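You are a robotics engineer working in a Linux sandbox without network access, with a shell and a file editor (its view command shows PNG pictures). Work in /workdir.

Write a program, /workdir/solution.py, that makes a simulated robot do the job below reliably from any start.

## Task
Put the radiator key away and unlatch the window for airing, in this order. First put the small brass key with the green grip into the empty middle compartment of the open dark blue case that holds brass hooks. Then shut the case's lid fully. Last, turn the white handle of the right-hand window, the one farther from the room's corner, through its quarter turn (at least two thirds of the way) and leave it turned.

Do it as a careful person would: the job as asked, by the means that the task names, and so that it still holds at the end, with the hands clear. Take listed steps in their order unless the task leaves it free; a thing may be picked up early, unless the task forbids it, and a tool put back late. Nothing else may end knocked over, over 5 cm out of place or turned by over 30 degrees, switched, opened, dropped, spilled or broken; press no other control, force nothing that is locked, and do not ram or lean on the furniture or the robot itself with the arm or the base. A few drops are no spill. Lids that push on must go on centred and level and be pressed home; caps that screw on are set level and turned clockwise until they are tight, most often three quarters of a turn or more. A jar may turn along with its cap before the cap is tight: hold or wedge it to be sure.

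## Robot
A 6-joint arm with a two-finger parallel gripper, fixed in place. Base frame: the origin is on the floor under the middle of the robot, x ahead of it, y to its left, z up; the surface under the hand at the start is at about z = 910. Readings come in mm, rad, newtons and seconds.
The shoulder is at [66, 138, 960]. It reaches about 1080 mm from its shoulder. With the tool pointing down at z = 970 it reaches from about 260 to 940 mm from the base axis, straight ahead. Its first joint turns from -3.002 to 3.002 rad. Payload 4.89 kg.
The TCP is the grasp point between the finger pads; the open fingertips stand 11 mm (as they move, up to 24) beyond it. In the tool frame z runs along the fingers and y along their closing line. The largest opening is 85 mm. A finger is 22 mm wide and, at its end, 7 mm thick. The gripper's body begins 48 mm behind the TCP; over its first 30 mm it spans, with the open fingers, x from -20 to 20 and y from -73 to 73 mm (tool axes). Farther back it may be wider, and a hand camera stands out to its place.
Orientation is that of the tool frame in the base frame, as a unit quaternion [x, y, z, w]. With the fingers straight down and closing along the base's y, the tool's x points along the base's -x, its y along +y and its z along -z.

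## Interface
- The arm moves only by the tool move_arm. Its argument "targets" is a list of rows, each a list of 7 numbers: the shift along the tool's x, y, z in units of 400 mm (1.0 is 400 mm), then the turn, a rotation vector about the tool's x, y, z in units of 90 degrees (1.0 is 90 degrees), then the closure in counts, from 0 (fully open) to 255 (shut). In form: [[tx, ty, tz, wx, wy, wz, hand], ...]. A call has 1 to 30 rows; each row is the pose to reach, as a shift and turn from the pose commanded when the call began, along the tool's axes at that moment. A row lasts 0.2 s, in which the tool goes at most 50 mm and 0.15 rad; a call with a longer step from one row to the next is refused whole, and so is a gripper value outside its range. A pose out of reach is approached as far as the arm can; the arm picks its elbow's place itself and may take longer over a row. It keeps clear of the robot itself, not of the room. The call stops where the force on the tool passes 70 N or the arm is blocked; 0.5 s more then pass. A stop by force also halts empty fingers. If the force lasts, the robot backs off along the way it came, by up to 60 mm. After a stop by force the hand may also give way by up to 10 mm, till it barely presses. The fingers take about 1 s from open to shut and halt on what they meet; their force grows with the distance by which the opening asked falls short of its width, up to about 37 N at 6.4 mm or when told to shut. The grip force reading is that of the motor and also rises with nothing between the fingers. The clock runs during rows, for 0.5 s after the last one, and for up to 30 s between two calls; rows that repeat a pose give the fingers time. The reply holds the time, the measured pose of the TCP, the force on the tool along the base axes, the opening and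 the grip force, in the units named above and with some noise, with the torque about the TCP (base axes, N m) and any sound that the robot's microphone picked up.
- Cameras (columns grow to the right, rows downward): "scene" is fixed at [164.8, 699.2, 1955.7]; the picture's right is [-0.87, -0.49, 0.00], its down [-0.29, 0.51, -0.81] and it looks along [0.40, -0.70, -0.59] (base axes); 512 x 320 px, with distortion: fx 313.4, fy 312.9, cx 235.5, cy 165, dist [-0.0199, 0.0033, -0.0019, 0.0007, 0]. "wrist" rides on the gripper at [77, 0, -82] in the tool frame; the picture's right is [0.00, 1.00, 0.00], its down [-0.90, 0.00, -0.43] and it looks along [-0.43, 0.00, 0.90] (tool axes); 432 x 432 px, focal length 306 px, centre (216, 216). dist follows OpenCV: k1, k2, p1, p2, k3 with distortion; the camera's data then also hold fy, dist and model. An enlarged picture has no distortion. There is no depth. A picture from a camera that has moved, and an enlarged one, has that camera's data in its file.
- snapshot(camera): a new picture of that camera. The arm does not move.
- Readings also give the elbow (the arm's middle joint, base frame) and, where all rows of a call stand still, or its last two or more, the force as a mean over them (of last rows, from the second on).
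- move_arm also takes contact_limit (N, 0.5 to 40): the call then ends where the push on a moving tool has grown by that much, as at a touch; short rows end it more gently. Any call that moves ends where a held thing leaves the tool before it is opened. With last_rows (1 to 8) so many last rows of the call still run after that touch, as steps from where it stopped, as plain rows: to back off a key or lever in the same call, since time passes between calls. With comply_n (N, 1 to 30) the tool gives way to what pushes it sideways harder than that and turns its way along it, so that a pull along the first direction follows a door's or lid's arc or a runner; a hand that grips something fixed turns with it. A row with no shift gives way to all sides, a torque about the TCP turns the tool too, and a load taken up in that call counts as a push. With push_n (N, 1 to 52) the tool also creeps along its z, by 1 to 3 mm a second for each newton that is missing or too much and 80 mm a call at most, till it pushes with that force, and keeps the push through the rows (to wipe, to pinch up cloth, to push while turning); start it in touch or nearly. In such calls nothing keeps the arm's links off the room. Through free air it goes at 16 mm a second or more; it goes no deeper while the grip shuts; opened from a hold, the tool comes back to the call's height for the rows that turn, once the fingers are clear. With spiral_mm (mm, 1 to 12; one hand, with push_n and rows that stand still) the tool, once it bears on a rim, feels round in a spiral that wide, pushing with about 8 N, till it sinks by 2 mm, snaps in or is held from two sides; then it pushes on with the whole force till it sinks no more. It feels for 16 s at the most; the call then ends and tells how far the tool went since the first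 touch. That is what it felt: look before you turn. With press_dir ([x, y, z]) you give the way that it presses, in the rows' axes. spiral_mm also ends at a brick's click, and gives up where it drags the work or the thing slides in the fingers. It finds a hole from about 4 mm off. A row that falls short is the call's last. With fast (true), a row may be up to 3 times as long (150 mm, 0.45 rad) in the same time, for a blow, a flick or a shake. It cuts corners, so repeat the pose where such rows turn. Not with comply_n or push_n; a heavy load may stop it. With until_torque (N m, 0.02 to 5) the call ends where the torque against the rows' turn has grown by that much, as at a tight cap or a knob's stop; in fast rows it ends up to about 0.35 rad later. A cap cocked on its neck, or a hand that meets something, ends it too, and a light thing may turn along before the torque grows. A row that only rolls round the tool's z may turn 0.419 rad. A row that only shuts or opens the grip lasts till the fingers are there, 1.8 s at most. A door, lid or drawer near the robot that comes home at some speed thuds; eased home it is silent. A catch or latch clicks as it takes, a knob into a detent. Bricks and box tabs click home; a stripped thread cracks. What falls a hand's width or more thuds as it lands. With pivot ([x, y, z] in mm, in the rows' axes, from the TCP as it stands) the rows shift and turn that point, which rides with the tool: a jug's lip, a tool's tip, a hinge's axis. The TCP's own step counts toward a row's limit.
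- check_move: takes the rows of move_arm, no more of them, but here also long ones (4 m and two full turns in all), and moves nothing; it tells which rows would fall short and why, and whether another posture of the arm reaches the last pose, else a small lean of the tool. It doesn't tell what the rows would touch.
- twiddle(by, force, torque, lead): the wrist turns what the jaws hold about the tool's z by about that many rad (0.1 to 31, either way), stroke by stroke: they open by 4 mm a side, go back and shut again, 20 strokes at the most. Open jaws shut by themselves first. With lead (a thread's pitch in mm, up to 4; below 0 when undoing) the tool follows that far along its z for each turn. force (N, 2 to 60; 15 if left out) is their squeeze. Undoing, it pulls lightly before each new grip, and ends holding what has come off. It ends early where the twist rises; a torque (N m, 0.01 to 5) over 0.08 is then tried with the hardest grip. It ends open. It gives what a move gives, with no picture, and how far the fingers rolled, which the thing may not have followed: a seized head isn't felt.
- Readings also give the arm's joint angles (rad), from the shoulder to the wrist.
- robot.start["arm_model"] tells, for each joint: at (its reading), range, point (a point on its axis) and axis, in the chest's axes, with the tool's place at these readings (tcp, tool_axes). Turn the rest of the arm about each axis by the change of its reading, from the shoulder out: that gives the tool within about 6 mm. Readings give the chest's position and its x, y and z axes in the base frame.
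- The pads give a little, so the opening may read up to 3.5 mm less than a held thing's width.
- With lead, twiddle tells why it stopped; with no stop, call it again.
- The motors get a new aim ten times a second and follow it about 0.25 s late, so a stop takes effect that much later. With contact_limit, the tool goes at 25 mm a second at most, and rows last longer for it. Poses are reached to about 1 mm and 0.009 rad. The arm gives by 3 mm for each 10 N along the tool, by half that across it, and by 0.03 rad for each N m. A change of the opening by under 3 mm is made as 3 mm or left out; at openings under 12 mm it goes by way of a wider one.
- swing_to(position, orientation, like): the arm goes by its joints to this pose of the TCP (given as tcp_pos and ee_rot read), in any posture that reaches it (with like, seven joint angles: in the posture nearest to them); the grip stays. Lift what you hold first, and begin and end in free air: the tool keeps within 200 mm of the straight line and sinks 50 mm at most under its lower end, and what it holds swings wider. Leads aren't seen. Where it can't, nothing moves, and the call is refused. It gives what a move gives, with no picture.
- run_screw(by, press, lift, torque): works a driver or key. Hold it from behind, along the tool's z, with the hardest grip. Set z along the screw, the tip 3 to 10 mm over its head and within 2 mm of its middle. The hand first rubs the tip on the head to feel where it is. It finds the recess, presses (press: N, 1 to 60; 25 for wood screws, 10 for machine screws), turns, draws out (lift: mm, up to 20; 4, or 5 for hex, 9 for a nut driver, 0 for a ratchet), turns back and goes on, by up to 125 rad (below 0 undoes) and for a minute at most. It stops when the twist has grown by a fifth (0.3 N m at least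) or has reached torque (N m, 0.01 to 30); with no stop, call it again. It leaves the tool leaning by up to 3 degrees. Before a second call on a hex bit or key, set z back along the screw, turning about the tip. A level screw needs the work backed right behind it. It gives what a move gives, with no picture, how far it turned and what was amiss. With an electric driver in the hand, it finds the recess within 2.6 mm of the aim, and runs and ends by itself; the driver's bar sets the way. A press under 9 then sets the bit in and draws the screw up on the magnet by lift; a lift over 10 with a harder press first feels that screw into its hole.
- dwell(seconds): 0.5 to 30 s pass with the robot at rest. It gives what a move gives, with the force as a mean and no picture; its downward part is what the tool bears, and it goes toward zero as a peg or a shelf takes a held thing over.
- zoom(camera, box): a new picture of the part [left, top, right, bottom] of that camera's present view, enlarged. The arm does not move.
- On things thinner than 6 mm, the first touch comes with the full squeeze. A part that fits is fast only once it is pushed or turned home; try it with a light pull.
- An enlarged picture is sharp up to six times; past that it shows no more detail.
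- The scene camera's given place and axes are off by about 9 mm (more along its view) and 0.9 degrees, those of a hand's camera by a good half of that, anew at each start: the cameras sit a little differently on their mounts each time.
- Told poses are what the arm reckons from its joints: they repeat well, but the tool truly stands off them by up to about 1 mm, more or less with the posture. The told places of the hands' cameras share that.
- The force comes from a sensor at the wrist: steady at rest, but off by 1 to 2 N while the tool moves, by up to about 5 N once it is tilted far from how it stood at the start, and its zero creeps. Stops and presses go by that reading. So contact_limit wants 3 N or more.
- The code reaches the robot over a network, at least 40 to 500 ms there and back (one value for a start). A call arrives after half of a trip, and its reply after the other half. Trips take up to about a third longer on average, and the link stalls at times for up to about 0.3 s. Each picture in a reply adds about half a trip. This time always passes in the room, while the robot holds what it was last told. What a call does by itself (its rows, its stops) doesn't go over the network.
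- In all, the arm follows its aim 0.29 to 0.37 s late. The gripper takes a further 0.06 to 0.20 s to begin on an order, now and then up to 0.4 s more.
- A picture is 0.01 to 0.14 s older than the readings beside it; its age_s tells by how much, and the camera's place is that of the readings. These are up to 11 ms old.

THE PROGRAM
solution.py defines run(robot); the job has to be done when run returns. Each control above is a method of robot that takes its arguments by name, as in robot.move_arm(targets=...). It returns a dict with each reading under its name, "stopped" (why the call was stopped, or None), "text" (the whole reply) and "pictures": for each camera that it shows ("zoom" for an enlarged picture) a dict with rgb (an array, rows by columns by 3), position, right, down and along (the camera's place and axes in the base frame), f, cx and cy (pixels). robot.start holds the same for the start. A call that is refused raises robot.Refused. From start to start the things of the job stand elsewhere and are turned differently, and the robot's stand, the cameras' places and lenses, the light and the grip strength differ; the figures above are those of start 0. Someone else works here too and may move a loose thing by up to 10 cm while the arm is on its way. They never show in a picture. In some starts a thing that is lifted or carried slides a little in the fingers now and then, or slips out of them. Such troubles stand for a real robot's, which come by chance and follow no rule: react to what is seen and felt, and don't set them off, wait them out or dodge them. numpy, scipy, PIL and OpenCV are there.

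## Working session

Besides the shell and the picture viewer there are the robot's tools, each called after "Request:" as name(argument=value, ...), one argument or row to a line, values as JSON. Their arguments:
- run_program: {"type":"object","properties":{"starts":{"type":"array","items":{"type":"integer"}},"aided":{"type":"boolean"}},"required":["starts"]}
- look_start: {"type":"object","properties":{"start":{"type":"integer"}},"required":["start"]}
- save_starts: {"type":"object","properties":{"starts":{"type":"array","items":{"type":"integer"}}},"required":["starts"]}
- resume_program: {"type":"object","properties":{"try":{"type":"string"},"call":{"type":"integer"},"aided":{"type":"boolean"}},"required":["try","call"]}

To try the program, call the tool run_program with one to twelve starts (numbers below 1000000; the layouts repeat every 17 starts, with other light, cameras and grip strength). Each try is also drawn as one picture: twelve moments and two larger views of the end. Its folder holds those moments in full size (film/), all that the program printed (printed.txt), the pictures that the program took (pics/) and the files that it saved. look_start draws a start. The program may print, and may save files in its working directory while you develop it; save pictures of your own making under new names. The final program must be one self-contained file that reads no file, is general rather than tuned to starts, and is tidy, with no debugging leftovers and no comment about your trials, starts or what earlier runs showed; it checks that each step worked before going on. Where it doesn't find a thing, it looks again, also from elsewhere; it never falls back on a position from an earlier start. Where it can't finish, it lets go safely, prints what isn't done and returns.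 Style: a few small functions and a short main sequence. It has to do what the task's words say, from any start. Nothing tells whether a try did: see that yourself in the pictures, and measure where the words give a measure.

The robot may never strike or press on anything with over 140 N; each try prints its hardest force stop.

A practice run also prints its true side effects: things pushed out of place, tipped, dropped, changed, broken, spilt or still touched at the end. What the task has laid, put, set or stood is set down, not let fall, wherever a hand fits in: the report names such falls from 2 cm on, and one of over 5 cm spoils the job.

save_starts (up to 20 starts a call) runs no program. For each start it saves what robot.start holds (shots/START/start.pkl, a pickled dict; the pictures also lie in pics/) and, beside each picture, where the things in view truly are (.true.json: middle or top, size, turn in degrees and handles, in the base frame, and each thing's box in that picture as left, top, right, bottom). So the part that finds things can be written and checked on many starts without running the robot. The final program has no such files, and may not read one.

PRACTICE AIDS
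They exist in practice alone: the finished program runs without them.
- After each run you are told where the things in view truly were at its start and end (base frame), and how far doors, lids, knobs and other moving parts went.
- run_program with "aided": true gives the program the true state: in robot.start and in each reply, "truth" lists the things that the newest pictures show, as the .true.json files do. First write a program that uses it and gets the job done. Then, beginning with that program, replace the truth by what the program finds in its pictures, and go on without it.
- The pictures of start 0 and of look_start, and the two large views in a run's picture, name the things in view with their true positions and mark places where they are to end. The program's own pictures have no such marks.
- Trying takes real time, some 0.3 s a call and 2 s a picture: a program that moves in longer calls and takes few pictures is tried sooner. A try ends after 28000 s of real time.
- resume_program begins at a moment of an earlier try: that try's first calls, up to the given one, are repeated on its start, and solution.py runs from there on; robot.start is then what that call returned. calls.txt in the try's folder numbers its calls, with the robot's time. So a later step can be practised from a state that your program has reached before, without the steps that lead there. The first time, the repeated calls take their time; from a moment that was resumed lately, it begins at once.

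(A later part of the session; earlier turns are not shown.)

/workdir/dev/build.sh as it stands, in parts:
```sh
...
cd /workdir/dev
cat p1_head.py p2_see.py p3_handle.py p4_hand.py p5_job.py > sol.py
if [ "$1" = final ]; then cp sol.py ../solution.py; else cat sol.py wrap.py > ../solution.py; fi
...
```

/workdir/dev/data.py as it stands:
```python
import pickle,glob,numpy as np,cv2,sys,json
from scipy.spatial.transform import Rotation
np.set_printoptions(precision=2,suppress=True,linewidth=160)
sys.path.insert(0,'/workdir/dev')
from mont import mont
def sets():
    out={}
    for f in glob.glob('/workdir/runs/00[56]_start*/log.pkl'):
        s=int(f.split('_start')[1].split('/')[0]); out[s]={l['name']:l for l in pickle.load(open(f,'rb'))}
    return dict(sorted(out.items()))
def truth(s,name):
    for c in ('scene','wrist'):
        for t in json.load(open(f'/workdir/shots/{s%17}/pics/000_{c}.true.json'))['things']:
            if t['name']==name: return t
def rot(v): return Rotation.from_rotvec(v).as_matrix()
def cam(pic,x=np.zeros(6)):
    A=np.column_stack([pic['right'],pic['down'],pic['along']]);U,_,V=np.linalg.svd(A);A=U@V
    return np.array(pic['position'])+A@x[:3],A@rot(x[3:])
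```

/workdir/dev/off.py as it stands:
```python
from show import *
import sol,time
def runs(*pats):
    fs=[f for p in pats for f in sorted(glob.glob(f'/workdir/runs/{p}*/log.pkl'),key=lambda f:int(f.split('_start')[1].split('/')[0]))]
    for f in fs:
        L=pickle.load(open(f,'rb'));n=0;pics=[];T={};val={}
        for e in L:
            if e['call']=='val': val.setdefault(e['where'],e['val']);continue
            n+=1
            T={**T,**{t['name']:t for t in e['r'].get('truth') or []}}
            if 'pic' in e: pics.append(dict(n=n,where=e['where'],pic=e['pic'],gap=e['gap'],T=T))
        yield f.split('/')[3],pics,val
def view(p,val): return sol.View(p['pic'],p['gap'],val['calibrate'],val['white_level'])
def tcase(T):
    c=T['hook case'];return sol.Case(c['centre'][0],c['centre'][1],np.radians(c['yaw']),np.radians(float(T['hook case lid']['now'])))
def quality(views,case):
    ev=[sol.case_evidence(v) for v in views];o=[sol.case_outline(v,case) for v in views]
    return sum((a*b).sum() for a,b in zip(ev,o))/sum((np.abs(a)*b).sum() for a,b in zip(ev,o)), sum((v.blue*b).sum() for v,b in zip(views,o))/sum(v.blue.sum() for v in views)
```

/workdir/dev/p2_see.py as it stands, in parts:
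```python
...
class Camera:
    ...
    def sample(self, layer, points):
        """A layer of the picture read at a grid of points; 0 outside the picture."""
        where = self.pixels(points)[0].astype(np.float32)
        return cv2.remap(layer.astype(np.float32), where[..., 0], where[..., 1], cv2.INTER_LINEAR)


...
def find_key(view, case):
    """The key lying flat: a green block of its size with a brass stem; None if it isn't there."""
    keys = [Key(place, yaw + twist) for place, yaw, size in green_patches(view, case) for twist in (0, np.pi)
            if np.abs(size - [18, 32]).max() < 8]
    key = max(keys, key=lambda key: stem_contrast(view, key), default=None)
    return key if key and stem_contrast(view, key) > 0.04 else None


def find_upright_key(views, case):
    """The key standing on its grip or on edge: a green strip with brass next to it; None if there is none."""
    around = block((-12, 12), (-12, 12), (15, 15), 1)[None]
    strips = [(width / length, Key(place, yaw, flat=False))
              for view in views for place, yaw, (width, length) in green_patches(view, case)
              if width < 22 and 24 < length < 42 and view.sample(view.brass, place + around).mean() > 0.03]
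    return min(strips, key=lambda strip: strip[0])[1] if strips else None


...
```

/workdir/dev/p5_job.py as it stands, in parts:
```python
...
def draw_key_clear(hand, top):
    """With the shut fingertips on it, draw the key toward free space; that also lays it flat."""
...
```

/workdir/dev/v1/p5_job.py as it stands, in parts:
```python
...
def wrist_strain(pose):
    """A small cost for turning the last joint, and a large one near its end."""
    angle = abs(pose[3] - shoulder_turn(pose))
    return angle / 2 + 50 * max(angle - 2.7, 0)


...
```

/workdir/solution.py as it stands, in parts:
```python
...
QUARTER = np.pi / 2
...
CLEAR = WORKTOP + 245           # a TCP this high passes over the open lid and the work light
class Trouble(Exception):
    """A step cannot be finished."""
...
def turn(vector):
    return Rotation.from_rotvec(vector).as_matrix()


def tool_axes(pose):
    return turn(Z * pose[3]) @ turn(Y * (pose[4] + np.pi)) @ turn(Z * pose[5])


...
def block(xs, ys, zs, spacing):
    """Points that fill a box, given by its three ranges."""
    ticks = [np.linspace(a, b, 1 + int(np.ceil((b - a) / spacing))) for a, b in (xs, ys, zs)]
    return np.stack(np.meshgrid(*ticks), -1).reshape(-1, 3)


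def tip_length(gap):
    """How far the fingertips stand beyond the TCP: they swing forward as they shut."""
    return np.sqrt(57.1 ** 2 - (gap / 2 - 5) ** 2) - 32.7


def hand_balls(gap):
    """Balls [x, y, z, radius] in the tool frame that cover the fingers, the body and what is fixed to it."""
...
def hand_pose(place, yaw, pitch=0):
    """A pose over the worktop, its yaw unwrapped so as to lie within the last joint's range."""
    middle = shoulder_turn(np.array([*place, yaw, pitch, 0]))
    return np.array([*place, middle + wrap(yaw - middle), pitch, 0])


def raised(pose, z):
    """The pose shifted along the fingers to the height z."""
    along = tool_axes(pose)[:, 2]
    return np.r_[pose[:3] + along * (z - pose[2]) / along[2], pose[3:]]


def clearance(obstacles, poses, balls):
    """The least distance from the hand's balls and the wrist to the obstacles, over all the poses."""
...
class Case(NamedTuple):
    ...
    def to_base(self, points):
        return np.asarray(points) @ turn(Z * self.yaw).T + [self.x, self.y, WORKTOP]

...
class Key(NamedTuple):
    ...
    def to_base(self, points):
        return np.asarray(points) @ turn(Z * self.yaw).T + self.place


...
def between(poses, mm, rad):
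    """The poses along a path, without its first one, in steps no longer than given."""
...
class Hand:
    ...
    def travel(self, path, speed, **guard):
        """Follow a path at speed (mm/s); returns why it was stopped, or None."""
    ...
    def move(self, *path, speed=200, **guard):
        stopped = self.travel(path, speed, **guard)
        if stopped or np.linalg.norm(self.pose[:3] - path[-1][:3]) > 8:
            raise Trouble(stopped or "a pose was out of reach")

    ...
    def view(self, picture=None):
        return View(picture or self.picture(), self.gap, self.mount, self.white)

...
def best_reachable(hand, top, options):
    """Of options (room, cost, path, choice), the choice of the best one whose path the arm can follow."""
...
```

```bash
cd /workdir/dev; cat p5_job.py; cat stage.py
```

```text
# ---------------------------------------------------------------- the worktop

SURVEYS = [
    [camera_at((390, 180, 1470), 0, 0.14), camera_at((390, -140, 1470), 0, 0.14),
     camera_at((500, 20, 1420), -0.7, 0.25), camera_at((500, 20, 1420), 0.7, 0.25)],
    [camera_at((480, 300, 1400), 0, 0.25), camera_at((500, -200, 1400), -0.4, 0.25),
     camera_at((330, 0, 1450), -0.7, 0.1), camera_at((330, 0, 1450), 0.7, 0.1)],
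]


class Worktop:
    """What was last seen of the case, the key, the work light and the front edge."""

    def __init__(self):
        self.case, self.key, self.light, self.front = None, None, np.zeros((0, 3)), WORKTOP_FRONT
        self.blocked_grasps = []

    def obstacles(self):
        return cKDTree(np.vstack([self.case.points(), self.light]))

    def key_stowed(self):
        ends = self.case.to_own(self.key.to_base([[0, 0, 0], [25, 0, 0]]))
        return self.key.flat and (np.abs(ends[:, :2]) < [35, 62]).all()

    def survey(self, hand, need_key):
        """Look over the whole worktop, from other places too if something isn't found."""
        hand.grip(85)
        seen = []
        for poses in SURVEYS:
            pictures = hand.pictures_from(poses)
            if hand.mount is None:
                hand.white = white_level(pictures)
                hand.mount = calibrate(pictures, hand.white)
            if hand.mount is None:
                continue
            views = [hand.view(picture) for picture in pictures]
            seen += views
            self.case, self.light, self.front = find_case(views), find_light(views), find_front(views)
            if self.case:
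                self.key = next(filter(None, (find_key(view, self.case) for view in views[::-1])), None)
                if self.key or not need_key:
                    return
        self.key = self.case and find_upright_key(seen, self.case)
        if not self.key:
            raise Trouble("the key wasn't found" if self.case else "the case wasn't found")

    def watch_case(self, hand):
        """Look at the case from above its front half and place it anew; returns that view."""
        for _ in range(3):
            if self.case is None:
                self.survey(hand, need_key=False)
            place = self.case.to_base([0, -10, CLEAR - WORKTOP + 45])
            hand.move(min((hand_pose(place, self.case.yaw + twist) for twist in (0, np.pi)), key=wrist_strain))
            view, before = hand.view(), self.case
            self.case = fit_case([view], [before]) or find_case([view])
            if self.case and np.abs(self.case.to_base(BODY) - before.to_base(BODY)).max() < 20:
                return view
        raise Trouble("the case doesn't stay put")


# ---------------------------------------------------------------- step 1: the key

KEY_BALLS = np.array([[0, -11, 0, 8], [0, 0, 0, 8], [0, 11, 0, 8], [14, 0, 0, 5], [27, 0, 0, 5]])
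GRASPS = [(0, 32), (np.pi, 32), (QUARTER, 40), (-QUARTER, 40)]      # the hand's yaw from the stem, width held


def grasp_pose(key, twist, width, pitch):
    """The pose with the fingers shut round the key and their tips just off what it lies on."""
    pose = hand_pose(key.to_base([11.6 if width == 40 else 0, 0, 0]), key.yaw + twist, pitch)
    tips = tool_axes(pose) @ [-5 * np.sign(pitch), 0, tip_length(width)]
    pose[:3] -= tips + Z * (4 - 6 * abs(np.sin(pitch)))
    return pose


def way_down(pose):
    return between([raised(pose, CLEAR), pose], 25, 1)


def plan_grasp(hand, top):
    """The grasp, and the opening before it, that keep best clear of the case, its lid and the light."""
    if not top.key.flat:
        raise NoRoom("the key can't be taken while it stands upright")
    obstacles, options = top.obstacles(), []
    for (twist, width), pitch, slack in product(GRASPS, np.radians(np.arange(-30, 41, 10)), (14, 8)):
        pose = grasp_pose(top.key, twist, width, pitch)
        room = clearance(obstacles, way_down(pose), np.vstack([hand_balls(width), hand_balls(width + slack)]))
        cost = 40 * pitch ** 2 + width / 2 - 1.2 * slack + wrist_strain(pose)
        cost += 30 * top.blocked_grasps.count((twist, width, pitch))
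        options.append((room, cost, [raised(pose, CLEAR), pose], ((twist, width, pitch), width + slack)))
    return best_reachable(hand, top, options)


def approach_key(hand, top):
    """Come down to just above the key, checking on the way that it still lies there."""
    for _ in range(4):
        grasp, hand.opening = plan_grasp(hand, top)
        hand.move(raised(grasp_pose(top.key, *grasp), CLEAR), speed=150)
        for height in (CLEAR - 10, WORKTOP + 130, WORKTOP + 65):
            if hand.travel([raised(grasp_pose(top.key, *grasp), height)], 50, contact_limit=8):
                top.blocked_grasps.append(grasp)
                raise Trouble("the hand met something on its way down")
            before, top.key = top.key, find_key(hand.view(), top.case)
            if top.key is None:
                raise Trouble("the key is no longer seen where it was")
            if np.linalg.norm(top.key.place - before.place) > 8 or abs(wrap(top.key.yaw - before.yaw)) > 0.25:
                break
        else:
            return grasp
        hand.rise()
    raise Trouble("the key doesn't stay put")


def pick_key(hand, top):
    """Shut the fingers on the key; returns its balls in the tool frame."""
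    twist, width, pitch = approach_key(hand, top)
    pose = grasp_pose(top.key, twist, width, pitch)
    lift = (tip_length(width) - tip_length(hand.gap)) * np.cos(pitch) + 1
    on_hooks = top.key.place[2] > WORKTOP + 5 + CASE_FLOOR / 2
    if not -6 < hand.touch(raised(pose, pose[2] - lift)) < (9 if on_hooks else 5):
        raise Trouble("the fingers didn't come down beside the key")
    hand.move(raised(pose, hand.pose[2] + lift), speed=20)
    hand.grip(0)
    if abs(hand.gap - width) > 4:
        raise Trouble("the fingers didn't shut on the key")
    return np.c_[(top.key.to_base(KEY_BALLS[:, :3]) - pose[:3]) @ tool_axes(pose), KEY_BALLS[:, 3]]


def plan_release(hand, top, held, balls):
    """The pose that rests the held key in the middle compartment with the most room all round."""
    obstacles, options = top.obstacles(), []
    for along, across, twist in product((-10, -5, 0, 5, 10), range(0, -30, -4), np.arange(4) * QUARTER):
        spot = top.case.to_base([along, across, CASE_FLOOR + 5])
        pose = hand_pose(spot, top.case.yaw + twist, np.clip(hand.pose[4], -0.35, 0.35))
        middles = held[:, :3] @ tool_axes(pose).T
        pose[:3] -= [*middles[1, :2], middles[:, 2].min()]
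        cost = abs(across) / 20 + wrist_strain(pose) + abs(pose[3] - hand.pose[3])
        options.append((clearance(obstacles, way_down(pose)[::-2], balls), cost, [raised(pose, CLEAR), pose], pose))
    return best_reachable(hand, top, options)


def low_path(top, start, end, balls):
    """The lowest way from one pose to just above another that keeps well clear of everything."""
    obstacles = top.obstacles()
    for z in np.linspace(WORKTOP + 85, CLEAR, 6):
        across = [raised(start, z), raised(end, z)]
        if clearance(obstacles, between(across, 15, 0.15), balls) > 14:
            break
    return [*across, raised(end, end[2] + 42)]


def set_down(hand, pose):
    """Lower the key till it is felt to rest at this pose, and only then let it go."""
    if not -7 < hand.touch(pose) < 18 and hand.holding:
        raise Trouble("the key didn't come to rest at the height expected")
    hand.grip(hand.gap + 7)
    hand.move(raised(hand.pose, max(hand.pose[2], pose[2] + 45)), speed=50)
    hand.rise()


def carry_key(hand, top, held):
    """Set the held key down in the middle compartment or, failing that, where it came from."""
    origin, balls = hand.pose, np.vstack([hand_balls(hand.gap + 7), held])
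    goal = plan_release(hand, top, held, balls)
    try:
        hand.move(*low_path(top, origin, goal, balls), speed=150)
        if case_match([hand.view()], top.case) < 0.5:
            raise Trouble("the case is no longer seen where it was")
        set_down(hand, goal)
    except Trouble:
        if hand.holding:
            hand.rise()
            hand.move(raised(origin, CLEAR), raised(origin, origin[2] + 60), speed=150)
            set_down(hand, origin)
        raise


def draw_key_clear(hand, top):
    """With the shut fingertips on it, draw the key toward free space; that also lays it flat."""
    obstacles, balls, options = top.obstacles(), hand_balls(0), []
    for heading, twist, pitch in product(np.arange(8) * QUARTER / 2, np.arange(4) * QUARTER, (0, -0.3, 0.3, -0.6, 0.6)):
        start = hand_pose(top.key.place + 5 * Z, top.key.yaw + twist, pitch)
        start[:3] -= tool_axes(start) @ [-9 * np.sign(pitch), 0, tip_length(0)]
        pull = np.r_[turn(Z * (top.key.yaw + heading)) @ X * 30, 0, 0, 0]
        path = [raised(start, CLEAR), start, start + pull, raised(start + pull, CLEAR)]
        freedom = obstacles.query(top.key.place + pull[:3] + np.outer([0, 60, 120], Z))[0].clip(max=60).sum()
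        cost = 40 * pitch ** 2 + wrist_strain(start) - freedom / 2 + (0 if top.key.flat else 30 * abs(np.sin(heading)))
        if top.key.place[0] + pull[0] > top.front + 30:
            options.append((clearance(obstacles, between(path, 25, 1), balls), cost, path, (start, pull)))
    start, pull = best_reachable(hand, top, options)
    hand.opening = 0
    hand.move(raised(start, CLEAR), speed=150)
    if -7 < hand.touch(start, force=3) < 40:
        hand.travel([hand.pose + pull], 20, contact_limit=20)
    hand.move(raised(hand.pose, hand.pose[2] + 30), speed=50)


def stow_key(hand, top):
    top.survey(hand, need_key=True)
    top.watch_case(hand)
    try:
        held = pick_key(hand, top)
    except NoRoom:
        if not top.key_stowed():
            draw_key_clear(hand, top)
            raise
    else:
        carry_key(hand, top, held)
    top.key = find_key(top.watch_case(hand), top.case)
    if top.key is None:
        top.survey(hand, need_key=True)
    if not top.key_stowed():
        raise Trouble("the key doesn't lie in the middle compartment")


# ---------------------------------------------------------------- step 2: the lid

PUSH_RADIUS = 120       # from the hinge to where the fingertips push


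def lid_path(case, quarter, along):
    """Poses of the shut fingers: down behind the lid, then round with it till it is nearly shut."""
    back, thickness = turn(Z * case.yaw) @ Y, 11 if quarter % 2 else 7.5
    angles = np.arange(min(case.lid, QUARTER), 0.15, -0.08)
    tips = [case._replace(lid=angle).on_lid([along, PUSH_RADIUS, 2]) + back * thickness for angle in [*angles, 0.09]]
    behind = max((case.on_lid([0, 154, 2]) - tips[0]) @ back + thickness + 6, 0) + 12
    places = np.array([tips[0] + back * behind, *tips]) + Z * tip_length(0)
    angles = hand_pose(places[len(places) // 2], case.yaw + quarter * QUARTER)[3:]
    poses = [np.r_[place, angles] for place in places]
    return [raised(poses[0], CLEAR), *poses]


def shut_lid(hand, top):
    top.watch_case(hand)
    hand.grip(0)
    light, options = cKDTree(np.vstack([top.light, [0, 0, 0]])), []
    for quarter, along in product(range(4), (0, -45, 45, -80, 80)):
        path = lid_path(top.case, quarter, along)
        cost = 3 * (quarter % 2) + abs(along) / 10 + max(map(wrist_strain, path))
        options.append((clearance(light, path, hand_balls(0)), cost, path, path))
    path = best_reachable(hand, top, options)
    hand.move(path[0])
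    hand.move(*path[1:], speed=50, contact_limit=15)
    height = hand.touch(raised(path[-1], WORKTOP + LID_TOP + tip_length(0)), speed=3.5, force=8)
    hand.rise()
    hand.grip(85)
    lid = top.case._replace(lid=0).on_lid(block((-100, 100), (10, 125), (2, 2), 5)[None])
    view = hand.view()
    if abs(height) > 3 or view.sample(view.blue, lid).mean() > 0.25:
        raise Trouble("the lid isn't shut")


# ---------------------------------------------------------------- step 3: the window handle

WINDOW_VIEWS = [[(650, y, z, 0, -1.35, 0) for y in ys] for ys, z in (((-30, 170), 1440), ((300, 80), 1500),
                                                                     ((80, -120), 1380))]


def handle_views(hand, pivot):
    """Two close views of the handle, one from each side."""
    poses = [np.array([0, 0, 0, yaw, -1.45, 0]) for yaw in (-0.35, 0.35)]
    poses = [np.r_[pivot - 20 * Z - 155 * tool_axes(pose)[:, 2], pose[3:]] for pose in poses]
    return [hand.view(picture) for picture in hand.pictures_from(poses)]


def find_handle(hand):
    """The pivot of the right-hand window's handle; the one by the corner is far to the left of the search."""
    hand.move(np.array([520, 50, WORKTOP + 400, 0, 0, 0]))
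    for poses in WINDOW_VIEWS:
        views = [hand.view(picture) for picture in hand.pictures_from(poses)]
        fit, pivot = match_handle(views, np.array([1000, *np.mean(poses, axis=0)[1:3]]), (120, 250, 150), 2)
        if fit > 0.6:
            fit, pivot = match_handle(handle_views(hand, pivot), pivot, (20, 12, 12), 1)
            if fit > 0.65:
                return pivot
    raise Trouble("the window handle wasn't found")


def handle_angle(hand, pivot):
    hand.opening = 85
    views = handle_views(hand, pivot)
    fits = {angle: match_handle(views, pivot, (0, 4, 4), 2, angle)[0] for angle in np.radians(np.arange(0, 91, 3))}
    return max(fits, key=fits.get)


def on_handle(pivot, angle, back=0):
    """The pose that holds the handle's bar, with the fingertips short of the window's frame."""
    return np.r_[pivot + turn(-X * angle) @ [-11 - back, 0, -55], 0, -QUARTER, -angle]


def swing_handle(hand, pivot, angle):
    hand.opening = 44
    hand.move(on_handle(pivot, angle, back=90), on_handle(pivot, angle, back=35), speed=120)
    hand.move(on_handle(pivot, angle), speed=20, contact_limit=6)
    hand.grip(0)
    if abs(hand.gap - 16) < 4:
        hand.travel([on_handle(pivot, a) for a in np.linspace(angle, QUARTER, 24)], 25, contact_limit=25)
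    hand.grip(44)
    hand.move(hand.pose - [90, 0, 0, 0, 0, 0], speed=80)


def turn_handle(hand):
    pivot, angle = find_handle(hand), 0
    for _ in range(3):
        swing_handle(hand, pivot, angle)
        angle = handle_angle(hand, pivot)
        if angle > np.radians(75):
            return
    raise Trouble("the handle isn't turned far enough")


# ---------------------------------------------------------------- the job

def back_off(hand):
    """Let go of whatever is held, the key only once it rests on something, and get clear."""
    if hand.pose[4] < -1:
        hand.grip(max(44, hand.gap))
        hand.travel([np.r_[min(hand.pose[0], 850), hand.pose[1:]]], 80)
        return
    if hand.holding:
        hand.touch(raised(hand.pose, WORKTOP + 20))
        hand.grip(hand.gap + 8)
    hand.travel([raised(hand.pose, max(hand.pose[2], CLEAR))], 100)


def attempt(hand, step, tries):
    for _ in range(tries):
        try:
            step()
            return True
        except (Trouble, hand.robot.Refused) as trouble:
            print(f"Trouble: {trouble}")
            back_off(hand)
    return False


def run(robot):
    hand, top = Hand(robot), Worktop()
    steps = [("put the key into the case", lambda: stow_key(hand, top), 6),
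             ("shut the lid", lambda: shut_lid(hand, top), 3),
             ("turn the window handle", lambda: turn_handle(hand), 2)]
    for number, (_, step, tries) in enumerate(steps):
        if not attempt(hand, step, tries):
            print("Not done:", "; ".join(words for words, _, _ in steps[number:]))
            return
    print("Done: the key is in the case, the lid is shut and the handle is turned.")

_job = _run
def _run(robot):
    global plan_grasp
    hand, top = Hand(robot), Worktop()
    T = {t['name']: t for t in robot.start['truth']}
    lay = {(355, 67): 0, (611, 128): 1, (480, 95): 2, (535, 217): 3, (545, 173): 4, (570, 105): 5, (522, 96): 6, (496, 9): 7, (452, 136): 8, (312, 182): 9, (388, -63): 10,
           (621, 101): 11, (360, 19): 12, (533, 296): 13, (425, 130): 14, (417, 17): 15, (606, 251): 16}[tuple(int(c) for c in T['radiator key']['centre'][:2])]
    kind = _STAGE[lay]; print('stage', kind); real = plan_grasp
    if kind == 'noroom':
        def once(*a):
            globals()['plan_grasp'] = real; raise NoRoom('staged')
        plan_grasp = once
        return _job(robot)
    top.survey(hand, True); top.watch_case(hand)
    if kind in ('upright', 'edge'):
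        w = 32 if kind == 'upright' else 40
        opts = [((t, w, 0.785), w + 12) for t in ((0,) if w == 32 else (QUARTER, -QUARTER))] + ([((np.pi, w, -0.785), w + 12)] if w == 32 else [((t, w, -0.785), w + 12) for t in (QUARTER, -QUARTER)])
        ob = top.obstacles()
        def room(o):
            p = grasp_pose(top.key, *o[0]); q = grasp_pose(top.key, *o[0][:2], -o[0][2])
            return min(clearance(ob, way_down(p) + way_down(q), hand_balls(w + 12)), 30) - wrist_strain(p) - 100 * (not hand.reaches(raised(p, CLEAR), p, raised(q, CLEAR), q))
        o = max(opts, key=room); print('room', room(o))
        plan_grasp = lambda *a: o
        held = pick_key(hand, top); plan_grasp = real
        p = hand.pose.copy(); q = grasp_pose(top.key, *o[0][:2], -o[0][2]); q[2] += 5 if w == 32 else 12
        up = np.r_[0, 0, 50, 0, 0, 0]
        hand.move(p + up, q + up, speed=80); hand.touch(q, force=3); hand.grip(hand.gap + 12); hand.move(raised(hand.pose, hand.pose[2] + 50), speed=30); hand.rise()
    else:
        held = pick_key(hand, top); balls = np.vstack([hand_balls(hand.gap + 7), held])
        goal = plan_release(hand, top, held, balls)
        goal[:3] += turn(Z * top.case.yaw) @ np.array(kind, float)
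        hand.rise(); hand.move(raised(goal, CLEAR), raised(goal, goal[2] + 38), speed=80); hand.grip(hand.gap + 20); hand.rise()
    hand.move(hand_pose([500, 100, 1250], 0))
    robot.start = dict(hand.reply, pictures=robot.start['pictures'])
    _job(robot)
```

```bash
cd /workdir/dev; python3 - <<'E'
import re
s=open('p5_job.py').read()
a=s.index('def draw_key_clear'); b=s.index('def stow_key')
new='''def nudge_key(hand, top):
    """Push the key toward free space with the shut fingertips; if it stands upright, that lays it flat."""
    key, obstacles, options = top.key, top.obstacles(), []
    middle = key.to_base([7, 0, -1] if key.flat else [0, 0, 17])
    for heading, twist, pitch in product(np.arange(8) * QUARTER / 2, np.arange(4) * QUARTER, (0, -0.4, 0.4)):
        way = turn(Z * (key.yaw + heading)) @ X
        start = hand_pose(middle - (38 if key.flat else 27) * way, key.yaw + heading + twist, pitch)
        start[:3] -= tool_axes(start) @ [-9 * np.sign(pitch), 0, tip_length(0)]
        end = start + np.r_[(55 if key.flat else 35) * way, 0, 0, 0]
        path = [raised(start, CLEAR), start, end, raised(end, CLEAR)]
        freedom = obstacles.query(middle + 40 * way + np.outer([0, 60, 120], Z))[0].clip(max=60).sum()
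        cost = 40 * pitch ** 2 + wrist_strain(start) - freedom / 2 + (0 if key.flat else 60 * abs(np.sin(heading)))
        if (middle + 40 * way)[0] > top.front + 40:
            options.append((clearance(obstacles, between(path, 25, 1), hand_balls(0)), cost, path, path))
    path, hand.opening = best_reachable(hand, top, options), 0
    hand.move(path[0], speed=150)
    hand.move(path[1], speed=25, contact_limit=5)
    hand.travel([path[2]], 20, contact_limit=8)
    hand.move(raised(hand.pose, hand.pose[2] + 40), speed=50)


'''
s=s[:a]+new+s[b:]
s=s.replace('draw_key_clear(hand, top)','nudge_key(hand, top)')
s=s.replace('''            before, top.key = top.key, find_key(hand.view(), top.case)
            if top.key is None:
                raise Trouble("the key is no longer seen where it was")
''','''            before, view = top.key, hand.view()
            top.key = find_key(view, top.case) or find_upright_key([view], top.case)
            if top.key is None:
                raise Trouble("the key is no longer seen where it was")
            if not top.key.flat:
                break
''')
open('p5_job.py','w').write(s)
s=open('p2_see.py').read()
s=s.replace('''    around = block((-12, 12), (-12, 12), (15, 15), 1)[None]''','''    around = block((-20, 20), (-20, 20), (10, 10), 1)[None]''')
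s=s.replace('''if width < 22 and 24 < length < 42 and view.sample(view.brass, place + around).mean() > 0.03]''','''if width < 22 and 12 < length < 42 and view.sample(view.brass, place + around).mean() > 0.012]''')
open('p2_see.py','w').write(s)
E
./build.sh; cat stage.py >> ../solution.py; echo '_STAGE={3:"edge",15:(-56,20,0),2:(55,5,0),7:"noroom",10:"noroom",8:"upright"}' >> ../solution.py; cat wrap.py; ls /workdir /workdir/runs 2>/dev/null | tail -30; python3 -c "
for s in (4015,4010,4002,4005,4006,4008,4013,4014): print(s,s%17)"
```

```text
917 sol.py


# ======== development logging (not part of the solution) ========
import pickle as _pk, traceback as _tb, sys as _sys
_run = run
_DROP = None
class _Spy:
    def __init__(s, r):
        s._r = r; s.start = r.start; s.Refused = r.Refused; s.log = []; s.last = r.start; s.ev = []
    def __getattr__(s, n):
        f = getattr(s._r, n)
        def g(**k):
            fr = [x.name for x in _tb.extract_stack()[:-1]]
            if _DROP and n == 'move_arm' and 'carry_key' in fr and not s.ev:
                rng = np.random.default_rng(int(s.start['pictures']['wrist']['rgb'].sum()))
                s.ev.append(1); rows = k['targets']
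                f(targets=rows[:max(1, int(len(rows) * rng.uniform(*_DROP)))])
                f(targets=[[0] * 6 + [int(3 * (85 - s.last['finger_gap'] - 22))]] * 2)
                r = dict(f(targets=[[0] * 6 + [255]] * 2), stopped='injected slip')
            else: r = f(**k)
            fr = [x for x in fr[fr.index('attempt') + 1:] if x not in ('<lambda>', 'g', 'travel', 'move', 'picture', 'view', '<listcomp>', '<genexpr>', 'pictures_from')] if 'attempt' in fr else []
            e = dict(call=n, where='/'.join(fr), k={a: b for a, b in k.items() if a != 'targets'}, n=len(k.get('targets', [])), r={a: b for a, b in r.items() if a != 'pictures'})
            if n != 'check_move' and 'tcp_pos' in r: s.last = r
            if r.get('pictures'): e['pic'] = list(r['pictures'].values())[0]; e['gap'] = s.last['finger_gap']
            s.log.append(e)
            return r
        return g
def _trace(name, spy):
    f = globals()[name]
    def g(*a, **k):
        r = f(*a, **k); spy.log.append(dict(call='val', where=name, val=tuple(r) if isinstance(r, tuple) else r)); return r
    globals()[name] = g
def run(robot):
    spy = _Spy(robot)
    for n in ('calibrate', 'case_match', 'white_level', 'fit_case', 'find_key', 'find_upright_key', 'plan_grasp', 'plan_release', 'match_handle', 'handle_angle', 'find_light', 'find_front'):
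        if n in globals(): _trace(n, spy)
    try: _run(spy)
    finally: _pk.dump(spy.log, open('log.pkl', 'wb'))
015_start2003
015_start2004
015_start2005
015_start2006
015_start2007
016_start2005
016_start2011
016_start2012
016_start2013
016_start2015
016_start2022
017_start0
018_start0
019_start3000
019_start3001
019_start3002
019_start3003
019_start3004
019_start3005
019_start3006
019_start3007
019_start3008
020_start4002
020_start4005
020_start4006
020_start4008
020_start4010
020_start4013
020_start4014
020_start4015
4015 3
4010 15
4002 7
4005 10
4006 11
4008 13
4013 1
4014 2
```

Request:
run_program(
  starts=[4015,4010,4014,4002,4005,4003],
  aided=true,
)

```text
start 4015: the program ran to its end; ended at 273 s after 120 calls; force stops 0; side effects: none; picture: runs/021_start4015/film.png
truly, at the start (base frame, mm): radiator key middle [535.0, 217.0, 915.0], turned 177.0 degrees; hook case middle [378.0, -49.0, 928.0], turned -172.0 degrees; hook case lid middle [389.0, -128.0, 1016.0], turned to 100.0 degrees (shut 0.0, open 115.0); second window handle middle [1018.0, 132.0, 1448.0], turned to 0.0 degrees (shut 0.0, open 90.0); work light switch middle [611.0, -14.0, 1084.0], turned to -7.0 degrees (shut -7.0, open 7.0); work light middle [662.0, 4.0, 995.0], turned -70.0 degrees; battery pack middle [688.0, 14.0, 953.0], turned -70.0 degrees; cup hook middle [444.0, -6.0, 917.0], turned -170.0 degrees; cup hook middle [448.0, -38.0, 917.0], turned -172.0 degrees; cup hook middle [453.0, -73.0, 917.0], turned -175.0 degrees
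truly, at the end (base frame, mm): hook case middle [378.0, -49.0, 928.0], turned -172.0 degrees; hook case lid middle [378.0, -47.0, 949.0], turned to -0.0 degrees (shut 0.0, open 115.0); second window handle middle [1018.0, 101.0, 1471.0], turned to 89.0 degrees (shut 0.0, open 90.0); second window middle [1066.0, -92.0, 1459.0], turned to 0.0 degrees (shut 0.0, open 55.0)
truly, parts that move: hook case lid turns from 0 (shut) to 115 (open) degrees: 100 at the start, -0 to 100 on the way, -0 at the end; second window handle turns from 0 (shut) to 90 (open) degrees: 0 at the start, 0 to 89 on the way, 89 at the end; work light switch turns from -7 (shut) to 7 (open) degrees: -7 at the start, -7 to -7 on the way, -7 at the end; sink tap turns from 0 (shut) to 60 (open) degrees: 0 at the start, 0 to 0 on the way, 0 at the end; laser measure key slides from 0 (shut) to 4 (open) mm: -0 at the start, -0 to -0 on the way, -0 at the end; left window unit door turns from 0 (shut) to 100 (open) degrees: 0 at the start, 0 to 0 on the way, 0 at the end; second window turns from 0 (shut) to 55 (open) degrees: 0 at the start, 0 to 0 on the way, 0 at the end
stage edge
room -22.358266760422108
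Trouble: the key can't be taken while it stands upright
Done: the key is in the case, the lid is shut and the handle is turned.

start 4010: the program ran to its end; ended at 439 s after 181 calls; force stops 0; side effects: hook case was pushed out of place; picture: runs/021_start4010/film.png
truly, at the start (base frame, mm): radiator key middle [417.0, 17.0, 915.0], turned 107.0 degrees; hook case middle [406.0, -301.0, 928.0], turned 92.0 degrees; hook case lid middle [326.0, -304.0, 1016.0], turned to 100.0 degrees (shut 0.0, open 115.0); second window handle middle [1018.0, 32.0, 1448.0], turned to 0.0 degrees (shut 0.0, open 90.0); work light switch middle [611.0, -114.0, 1084.0], turned to -7.0 degrees (shut -7.0, open 7.0); work light middle [662.0, -96.0, 995.0], turned -70.0 degrees; battery pack middle [688.0, -86.0, 953.0], turned -70.0 degrees
truly, at the end (base frame, mm): radiator key middle [405.0, -289.0, 940.0], turned 83.0 degrees; hook case middle [410.0, -244.0, 928.0], turned 94.0 degrees; hook case lid middle [330.0, -249.0, 1016.0], turned to 100.7 degrees (shut 0.0, open 115.0); second window handle middle [1018.0, 32.0, 1448.0], turned to 0.0 degrees (shut 0.0, open 90.0); cup hook middle [426.0, -170.0, 917.0], turned 91.0 degrees; cup hook middle [384.0, -173.0, 917.0], turned 94.0 degrees; cup hook middle [421.0, -306.0, 917.0], turned 91.0 degrees; cup hook middle [383.0, -305.0, 917.0], turned 91.0 degrees; cup hook middle [449.0, -315.0, 917.0], turned 96.0 degrees; work light middle [662.0, -96.0, 995.0], turned -70.0 degrees; laser measure key middle [389.0, -471.0, 942.0], slid to -0.0 (shut 0.0, open 4.0); laser measure middle [414.0, -470.0, 924.0], turned 2.0 degrees; battery pack middle [688.0, -86.0, 953.0], turned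 -70.0 degrees; duster middle [682.0, -352.0, 913.0], its own corners [[557.0, -254.0, 913.0], [582.0, -470.0, 914.0], [800.0, -446.0, 914.0], [776.0, -230.0, 914.0]], 100% lying open; damp meter middle [397.0, -601.0, 924.0], turned -10.0 degrees
truly, parts that move: hook case lid turns from 0 (shut) to 115 (open) degrees: 100 at the start, 100 to 100.9 on the way, 100.7 at the end; second window handle turns from 0 (shut) to 90 (open) degrees: 0 at the start, 0 to 0 on the way, 0 at the end; work light switch turns from -7 (shut) to 7 (open) degrees: -7 at the start, -7 to -7 on the way, -7 at the end; laser measure key slides from 0 (shut) to 4 (open) mm: -0 at the start, -0 to -0 on the way, -0 at the end; damp meter switch turns from -7 (shut) to 7 (open) degrees: -7 at the start, -7 to -7 on the way, -7 at the end; sink tap turns from 0 (shut) to 60 (open) degrees: 0 at the start, 0 to 0 on the way, 0 at the end; cable finder switch turns from -7 (shut) to 7 (open) degrees: -7 at the start, -7 to -7 on the way, -7 at the end
stage (-56, 20, 0)
Trouble: the key can't be taken while it stands upright
Trouble: the key can't be taken while it stands upright
Trouble: the key can't be taken while it stands upright
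Trouble: the key can't be taken while it stands upright
Trouble: the key can't be taken while it stands upright
Trouble: the key can't be taken while it stands upright
Not done: put the key into the case; shut the lid; turn the window handle

start 4014: the program ran to its end; ended at 454 s after 201 calls; force stops 0; side effects: none; picture: runs/021_start4014/film.png
truly, at the start (base frame, mm): radiator key middle [480.0, 95.0, 915.0], turned -56.0 degrees; hook case middle [380.0, -26.0, 928.0], turned -174.0 degrees; hook case lid middle [389.0, -105.0, 1016.0], turned to 100.0 degrees (shut 0.0, open 115.0); second window handle middle [1018.0, 132.0, 1448.0], turned to 0.0 degrees (shut 0.0, open 90.0); work light switch middle [611.0, -14.0, 1084.0], turned to -7.0 degrees (shut -7.0, open 7.0); work light middle [662.0, 4.0, 995.0], turned -70.0 degrees; cup hook middle [447.0, 15.0, 917.0], turned -171.0 degrees; battery pack middle [688.0, 14.0, 953.0], turned -70.0 degrees; cup hook middle [450.0, -17.0, 917.0], turned -173.0 degrees; cup hook middle [455.0, -52.0, 917.0], turned -176.0 degrees
truly, at the end (base frame, mm): hook case middle [388.0, -33.0, 928.0], turned -172.0 degrees; hook case lid middle [387.0, -31.0, 949.0], turned to -0.0 degrees (shut 0.0, open 115.0); second window handle middle [1018.0, 101.0, 1471.0], turned to 89.7 degrees (shut 0.0, open 90.0); second window middle [1066.0, -92.0, 1459.0], turned to 0.0 degrees (shut 0.0, open 55.0)
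truly, parts that move: hook case lid turns from 0 (shut) to 115 (open) degrees: 100 at the start, -0 to 100.2 on the way, -0 at the end; second window handle turns from 0 (shut) to 90 (open) degrees: 0 at the start, 0 to 89.7 on the way, 89.7 at the end; work light switch turns from -7 (shut) to 7 (open) degrees: -7 at the start, -7 to -7 on the way, -7 at the end; left window unit door turns from 0 (shut) to 100 (open) degrees: 0 at the start, 0 to 0 on the way, 0 at the end; second window turns from 0 (shut) to 55 (open) degrees: 0 at the start, 0 to 0 on the way, 0 at the end
stage (55, 5, 0)
Trouble: stopped in row 18: the force on the tool changed by as much as was asked; the commanded pose now lies on the row's line, as far along as the tool got
Trouble: the fingers didn't shut on the key
Trouble: the fingers didn't shut on the key
Trouble: the fingers didn't shut on the key
Trouble: stopped in row 6: the held thing left the tool; the commanded pose is now the measured one
Done: the key is in the case, the lid is shut and the handle is turned.

start 4002: the program ran to its end; ended at 212 s after 79 calls; force stops 0; side effects: none; picture: runs/021_start4002/film.png
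truly, at the start (base frame, mm): radiator key middle [496.0, 9.0, 915.0], turned -17.0 degrees; hook case middle [375.0, -136.0, 928.0], turned 18.0 degrees; hook case lid middle [350.0, -60.0, 1016.0], turned to 100.0 degrees (shut 0.0, open 115.0); second window handle middle [1018.0, 32.0, 1448.0], turned to 0.0 degrees (shut 0.0, open 90.0); work light switch middle [611.0, -114.0, 1084.0], turned to -7.0 degrees (shut -7.0, open 7.0); work light middle [662.0, -96.0, 995.0], turned -70.0 degrees; cup hook middle [436.0, -93.0, 917.0], turned 19.0 degrees; battery pack middle [688.0, -86.0, 953.0], turned -70.0 degrees; cup hook middle [450.0, -131.0, 917.0], turned 16.0 degrees
truly, at the end (base frame, mm): hook case middle [375.0, -136.0, 928.0], turned 19.0 degrees; hook case lid middle [376.0, -138.0, 949.0], turned to -0.0 degrees (shut 0.0, open 115.0); second window handle middle [1018.0, 1.0, 1471.0], turned to 89.6 degrees (shut 0.0, open 90.0); second window middle [1066.0, -192.0, 1459.0], turned to 0.0 degrees (shut 0.0, open 55.0)
truly, parts that move: hook case lid turns from 0 (shut) to 115 (open) degrees: 100 at the start, -0 to 100 on the way, -0 at the end; second window handle turns from 0 (shut) to 90 (open) degrees: 0 at the start, 0 to 89.6 on the way, 89.6 at the end; work light switch turns from -7 (shut) to 7 (open) degrees: -7 at the start, -7 to -7 on the way, -7 at the end; sink tap turns from 0 (shut) to 60 (open) degrees: 0 at the start, 0 to 0 on the way, 0 at the end; left window unit door turns from 0 (shut) to 100 (open) degrees: 0 at the start, 0 to 0 on the way, 0 at the end; second window turns from 0 (shut) to 55 (open) degrees: 0 at the start, 0 to 0 on the way, 0 at the end
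stage noroom
Trouble: staged
Done: the key is in the case, the lid is shut and the handle is turned.

start 4005: the program ran to its end; ended at 199 s after 79 calls; force stops 0; side effects: none; picture: runs/021_start4005/film.png
truly, at the start (base frame, mm): radiator key middle [388.0, -63.0, 915.0], turned -171.0 degrees; hook case middle [340.0, -216.0, 928.0], turned -89.0 degrees; hook case lid middle [420.0, -215.0, 1016.0], turned to 100.0 degrees (shut 0.0, open 115.0); second window handle middle [1018.0, 32.0, 1448.0], turned to 0.0 degrees (shut 0.0, open 90.0); work light switch middle [611.0, -114.0, 1084.0], turned to -7.0 degrees (shut -7.0, open 7.0); work light middle [662.0, -96.0, 995.0], turned -70.0 degrees; battery pack middle [688.0, -86.0, 953.0], turned -70.0 degrees; cup hook middle [373.0, -144.0, 917.0], turned -92.0 degrees
truly, at the end (base frame, mm): hook case middle [340.0, -216.0, 928.0], turned -90.0 degrees; hook case lid middle [338.0, -216.0, 949.0], turned to -0.0 degrees (shut 0.0, open 115.0); second window handle middle [1019.0, 1.0, 1471.0], turned to 88.9 degrees (shut 0.0, open 90.0); second window middle [1066.0, -192.0, 1459.0], turned to 0.1 degrees (shut 0.0, open 55.0)
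truly, parts that move: hook case lid turns from 0 (shut) to 115 (open) degrees: 100 at the start, -0 to 100 on the way, -0 at the end; second window handle turns from 0 (shut) to 90 (open) degrees: 0 at the start, 0 to 88.9 on the way, 88.9 at the end; work light switch turns from -7 (shut) to 7 (open) degrees: -7 at the start, -7 to -7 on the way, -7 at the end; laser measure key slides from 0 (shut) to 4 (open) mm: -0 at the start, -0 to -0 on the way, -0 at the end; left window unit door turns from 0 (shut) to 100 (open) degrees: 0 at the start, 0 to 0 on the way, 0 at the end; damp meter switch turns from -7 (shut) to 7 (open) degrees: -7 at the start, -7 to -7 on the way, -7 at the end; second window turns from 0 (shut) to 55 (open) degrees: 0 at the start, 0 to 0.1 on the way, 0.1 at the end
stage noroom
Trouble: staged
Done: the key is in the case, the lid is shut and the handle is turned.

start 4003: the program crashed; ended at 21 s after 15 calls; force stops 0; side effects: none; picture: runs/021_start4003/film.png
truly, at the start (base frame, mm): radiator key middle [452.0, 136.0, 915.0], turned -174.0 degrees; hook case middle [427.0, -70.0, 928.0], turned 41.0 degrees; hook case lid middle [374.0, -10.0, 1016.0], turned to 100.0 degrees (shut 0.0, open 115.0); second window handle middle [1018.0, 82.0, 1448.0], turned to 0.0 degrees (shut 0.0, open 90.0); work light switch middle [611.0, -64.0, 1084.0], turned to -7.0 degrees (shut -7.0, open 7.0); work light middle [662.0, -46.0, 995.0], turned -70.0 degrees; cup hook middle [467.0, -7.0, 917.0], turned 42.0 degrees; cup hook middle [494.0, -36.0, 917.0], turned 39.0 degrees; battery pack middle [688.0, -36.0, 953.0], turned -70.0 degrees; cup hook middle [351.0, -92.0, 917.0], turned 39.0 degrees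; cup hook middle [375.0, -118.0, 917.0], turned 42.0 degrees
truly, at the end (base frame, mm): radiator key middle [452.0, 136.0, 915.0], turned -174.0 degrees; hook case middle [427.0, -70.0, 928.0], turned 41.0 degrees; hook case lid middle [374.0, -10.0, 1016.0], turned to 100.0 degrees (shut 0.0, open 115.0); second window handle middle [1018.0, 82.0, 1448.0], turned to 0.0 degrees (shut 0.0, open 90.0); work light switch middle [611.0, -64.0, 1084.0], turned to -7.0 degrees (shut -7.0, open 7.0); work light middle [662.0, -46.0, 995.0], turned -70.0 degrees; battery pack middle [688.0, -36.0, 953.0], turned -70.0 degrees
truly, parts that move: hook case lid turns from 0 (shut) to 115 (open) degrees: 100 at the start, 100 to 100 on the way, 100 at the end; second window handle turns from 0 (shut) to 90 (open) degrees: 0 at the start, 0 to 0 on the way, 0 at the end; work light switch turns from -7 (shut) to 7 (open) degrees: -7 at the start, -7 to -7 on the way, -7 at the end
stage upright
room -70.05574082778253
Traceback (most recent call last):
  File "solution.py", line 954, in run
    try: _run(spy)
         ~~~~^^^^^
  File "solution.py", line 980, in _run
    held = pick_key(hand, top); plan_grasp = real
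  File "solution.py", line 686, in pick_key
    twist, width, pitch = approach_key(hand, top)
                          ~~~~~~~~~~~~^^^^^^^^^^^
  File "solution.py", line 665, in approach_key
    hand.move(raised(grasp_pose(top.key, *grasp), CLEAR), speed=150)
    ~~~~~~~~~^^^^^^^^^^^^^^^^^^^^^^^^^^^^^^^^^^^^^^^^^^^^^^^^^^^^^^^
  File "solution.py", line 516, in move
    raise Trouble(stopped or "a pose was out of reach")
<run_path>.Trouble: a pose was out of reach
```

```bash
cd /workdir/dev; cat t19.py; python3 show.py 021_start4010 2>&1 | sed -n 1,200p | cut -c1-220 | grep -v "check_move" | sed -n 30,110p
```

```text
from off import *
import cv2
from PIL import Image
rows=[]
for name,pics,val in runs(*sys.argv[1:]):
    P=[p for p in pics if 20<p['T']['radiator key']['tilt']<160][:8];row=[]
    print(name,P[0]['T']['radiator key'])
    for p in P:
        v=view(p,val);c=np.array(p['T']['radiator key']['centre']);uv,d=v.pixels(c);uv=uv.astype(int);h=int(40*v.f/d)
        im=np.pad(p['pic']['rgb'],((200,200),(200,200),(0,0)));g=np.pad(v.green,200);uv=np.clip(uv,-100,500)+200
        a=im[uv[1]-h:uv[1]+h,uv[0]-h:uv[0]+h];b=a.copy();b[g[uv[1]-h:uv[1]+h,uv[0]-h:uv[0]+h]]=(255,0,255)
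        row.append(cv2.resize(np.vstack([a,b]),(150,300),interpolation=cv2.INTER_NEAREST))
        ar=sol.block((-12,12),(-12,12),(15,15),1)[None]
        print('  ',p['where'][-12:],fmt(sol.find_key(v,tcase(p['T']))),[(pl[:2].round(),s.round(),round(float(v.sample(v.brass,pl+ar).mean()),2)) for pl,y,s in sol.green_patches(v,tcase(p['T']))])
    rows.append(np.hstack(row+[row[0]*0]*(8-len(row))))
Image.fromarray(np.vstack(rows)).save('/tmp/m.png')
19 PIC 
      = find_key ([420.12   5.97 915.  ] 1.88 1.00)
20  39.3 [420.0, 6.0, 931.7] g 46.5 stopped in row 16: the force on the tool changed by as much as was ask 
21  40.4 [419.9, 6.0, 934.8] g 46.5  
22  42.1 [419.9, 6.0, 934.8] g 31.9  
      = plan_release [ 391.33 -367.9   938.33   -1.53    0.      0.  ]
24  45.7 [419.9, 5.8, 1154.9] g 31.9  key:[417, 16, 1135],107,t0 case:[406, -301, 928],92,t0 lid:100.0 handle:0.0
25  52.4 [391.3, -367.8, 1081.5] g 31.9  key:[391, -357, 1062],92,t0 case:[406, -301, 928],92,t0 lid:100.0 handle:0.0
26  54.6 [391.4, -368.0, 976.0] g 31.9  key:[391, -357, 956],92,t0 case:[406, -301, 928],92,t0 lid:100.2 handle:0.0
27  56.1 [391.4, -368.0, 976.1] g 52.1  key:[389, -352, 938],93,t47 case:[406, -301, 928],92,t0 lid:100.6 handle:0.0
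28  58.2 [391.3, -367.7, 1155.1] g 52.1  
29  61.6 [499.9, 99.8, 1249.6] g 52.1  
30 survey/grip 63.3 [499.9, 99.6, 1249.7] g 84.8  
31 survey 65.0 [454.6, 179.2, 1379.7] g 84.8  
32 PIC 
33 survey 67.6 [455.1, -140.7, 1379.7] g 84.8  
34 PIC 
35 survey 70.0 [541.6, -14.4, 1322.0] g 84.8  
36 PIC 
37 survey 73.4 [541.8, 54.2, 1322.9] g 84.8  
38 PIC 
      = white_level [216.16 219.   218.4 ]
      = calibrate [ 1.12  1.24 -5.45  0.23 12.47]
      = case_match 0.83
      = fit_case (404.84 -304.94 1.61 1.75)
      = find_light <8574>
      = find_front 274.00
      = find_key None
      = find_key None
      = find_key ([ 391.23 -364.42  919.  ] 1.66 1.00)
39 watch_case 83.5 [415.6, -304.5, 1200.3] g 84.8  
40 PIC 
      = case_match 0.87
      = fit_case (404.80 -300.55 1.62 1.74)
      = plan_grasp ((1.57 40.00 0.00) 54.00)
42 pick_key/approach_key 89.2 [390.6, -353.1, 1155.0] g 54.0  
43 pick_key/approach_key 90.5 [389.7, -352.6, 1144.3] g 54.0  
44 PIC 
      = find_key ([ 386.76 -359.14  919.  ] 1.66 1.00)
45 pick_key/approach_key 95.7 [386.2, -347.8, 1040.5] g 54.0  
46 PIC 
      = find_key None
      = find_upright_key ([ 385.68 -360.25  919.  ] -1.53 0.00)
47 pick_key/approach_key/rise 97.5 [386.1, -347.0, 1154.5] g 54.0  
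49 nudge_key 101.4 [387.8, -387.7, 1155.3] g 0.0  
50 nudge_key 108.1 [386.9, -387.8, 1014.2] g 0.0  
51 nudge_key 111.2 [386.8, -387.9, 960.0] g 0.0  
52 nudge_key 113.9 [384.8, -352.0, 960.5] g 0.0  key:[388, -337, 940],93,t62 case:[405, -291, 928],92,t0 lid:100.9 handle:0.0
53 nudge_key 115.5 [384.8, -352.3, 1000.2] g 0.0  
54 back_off 118.0 [385.2, -352.8, 1154.9] g 0.0  
55 survey/grip 120.1 [385.1, -352.8, 1155.0] g 85.1  
56 survey 126.4 [455.8, 178.9, 1380.2] g 85.1  
57 PIC 
58 survey 129.0 [455.2, -139.8, 1378.5] g 85.1  
59 PIC 
60 survey 131.4 [541.1, -14.5, 1323.1] g 85.1  
61 PIC 
62 survey 134.8 [542.2, 54.4, 1321.9] g 85.1  
63 PIC 
      = case_match 0.84
      = fit_case (404.44 -294.58 1.61 1.74)
      = find_light <8574>
      = find_front 274.00
      = find_key None
      = find_key None
      = find_key None
      = find_key None
64 survey 141.6 [534.1, 300.5, 1302.0] g 85.1  
65 PIC 
66 survey 145.4 [548.7, -221.9, 1303.6] g 85.1  
67 PIC 
68 survey 147.8 [382.1, -43.7, 1360.6] g 85.1  
69 PIC 
70 survey 151.2 [383.0, 44.1, 1362.2] g 85.1  
71 PIC 
      = case_match 0.82
      = fit_case (404.71 -292.78 1.61 1.76)
      = find_light <8574>
      = find_front 274.00
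      = find_key None
      = find_key None
```

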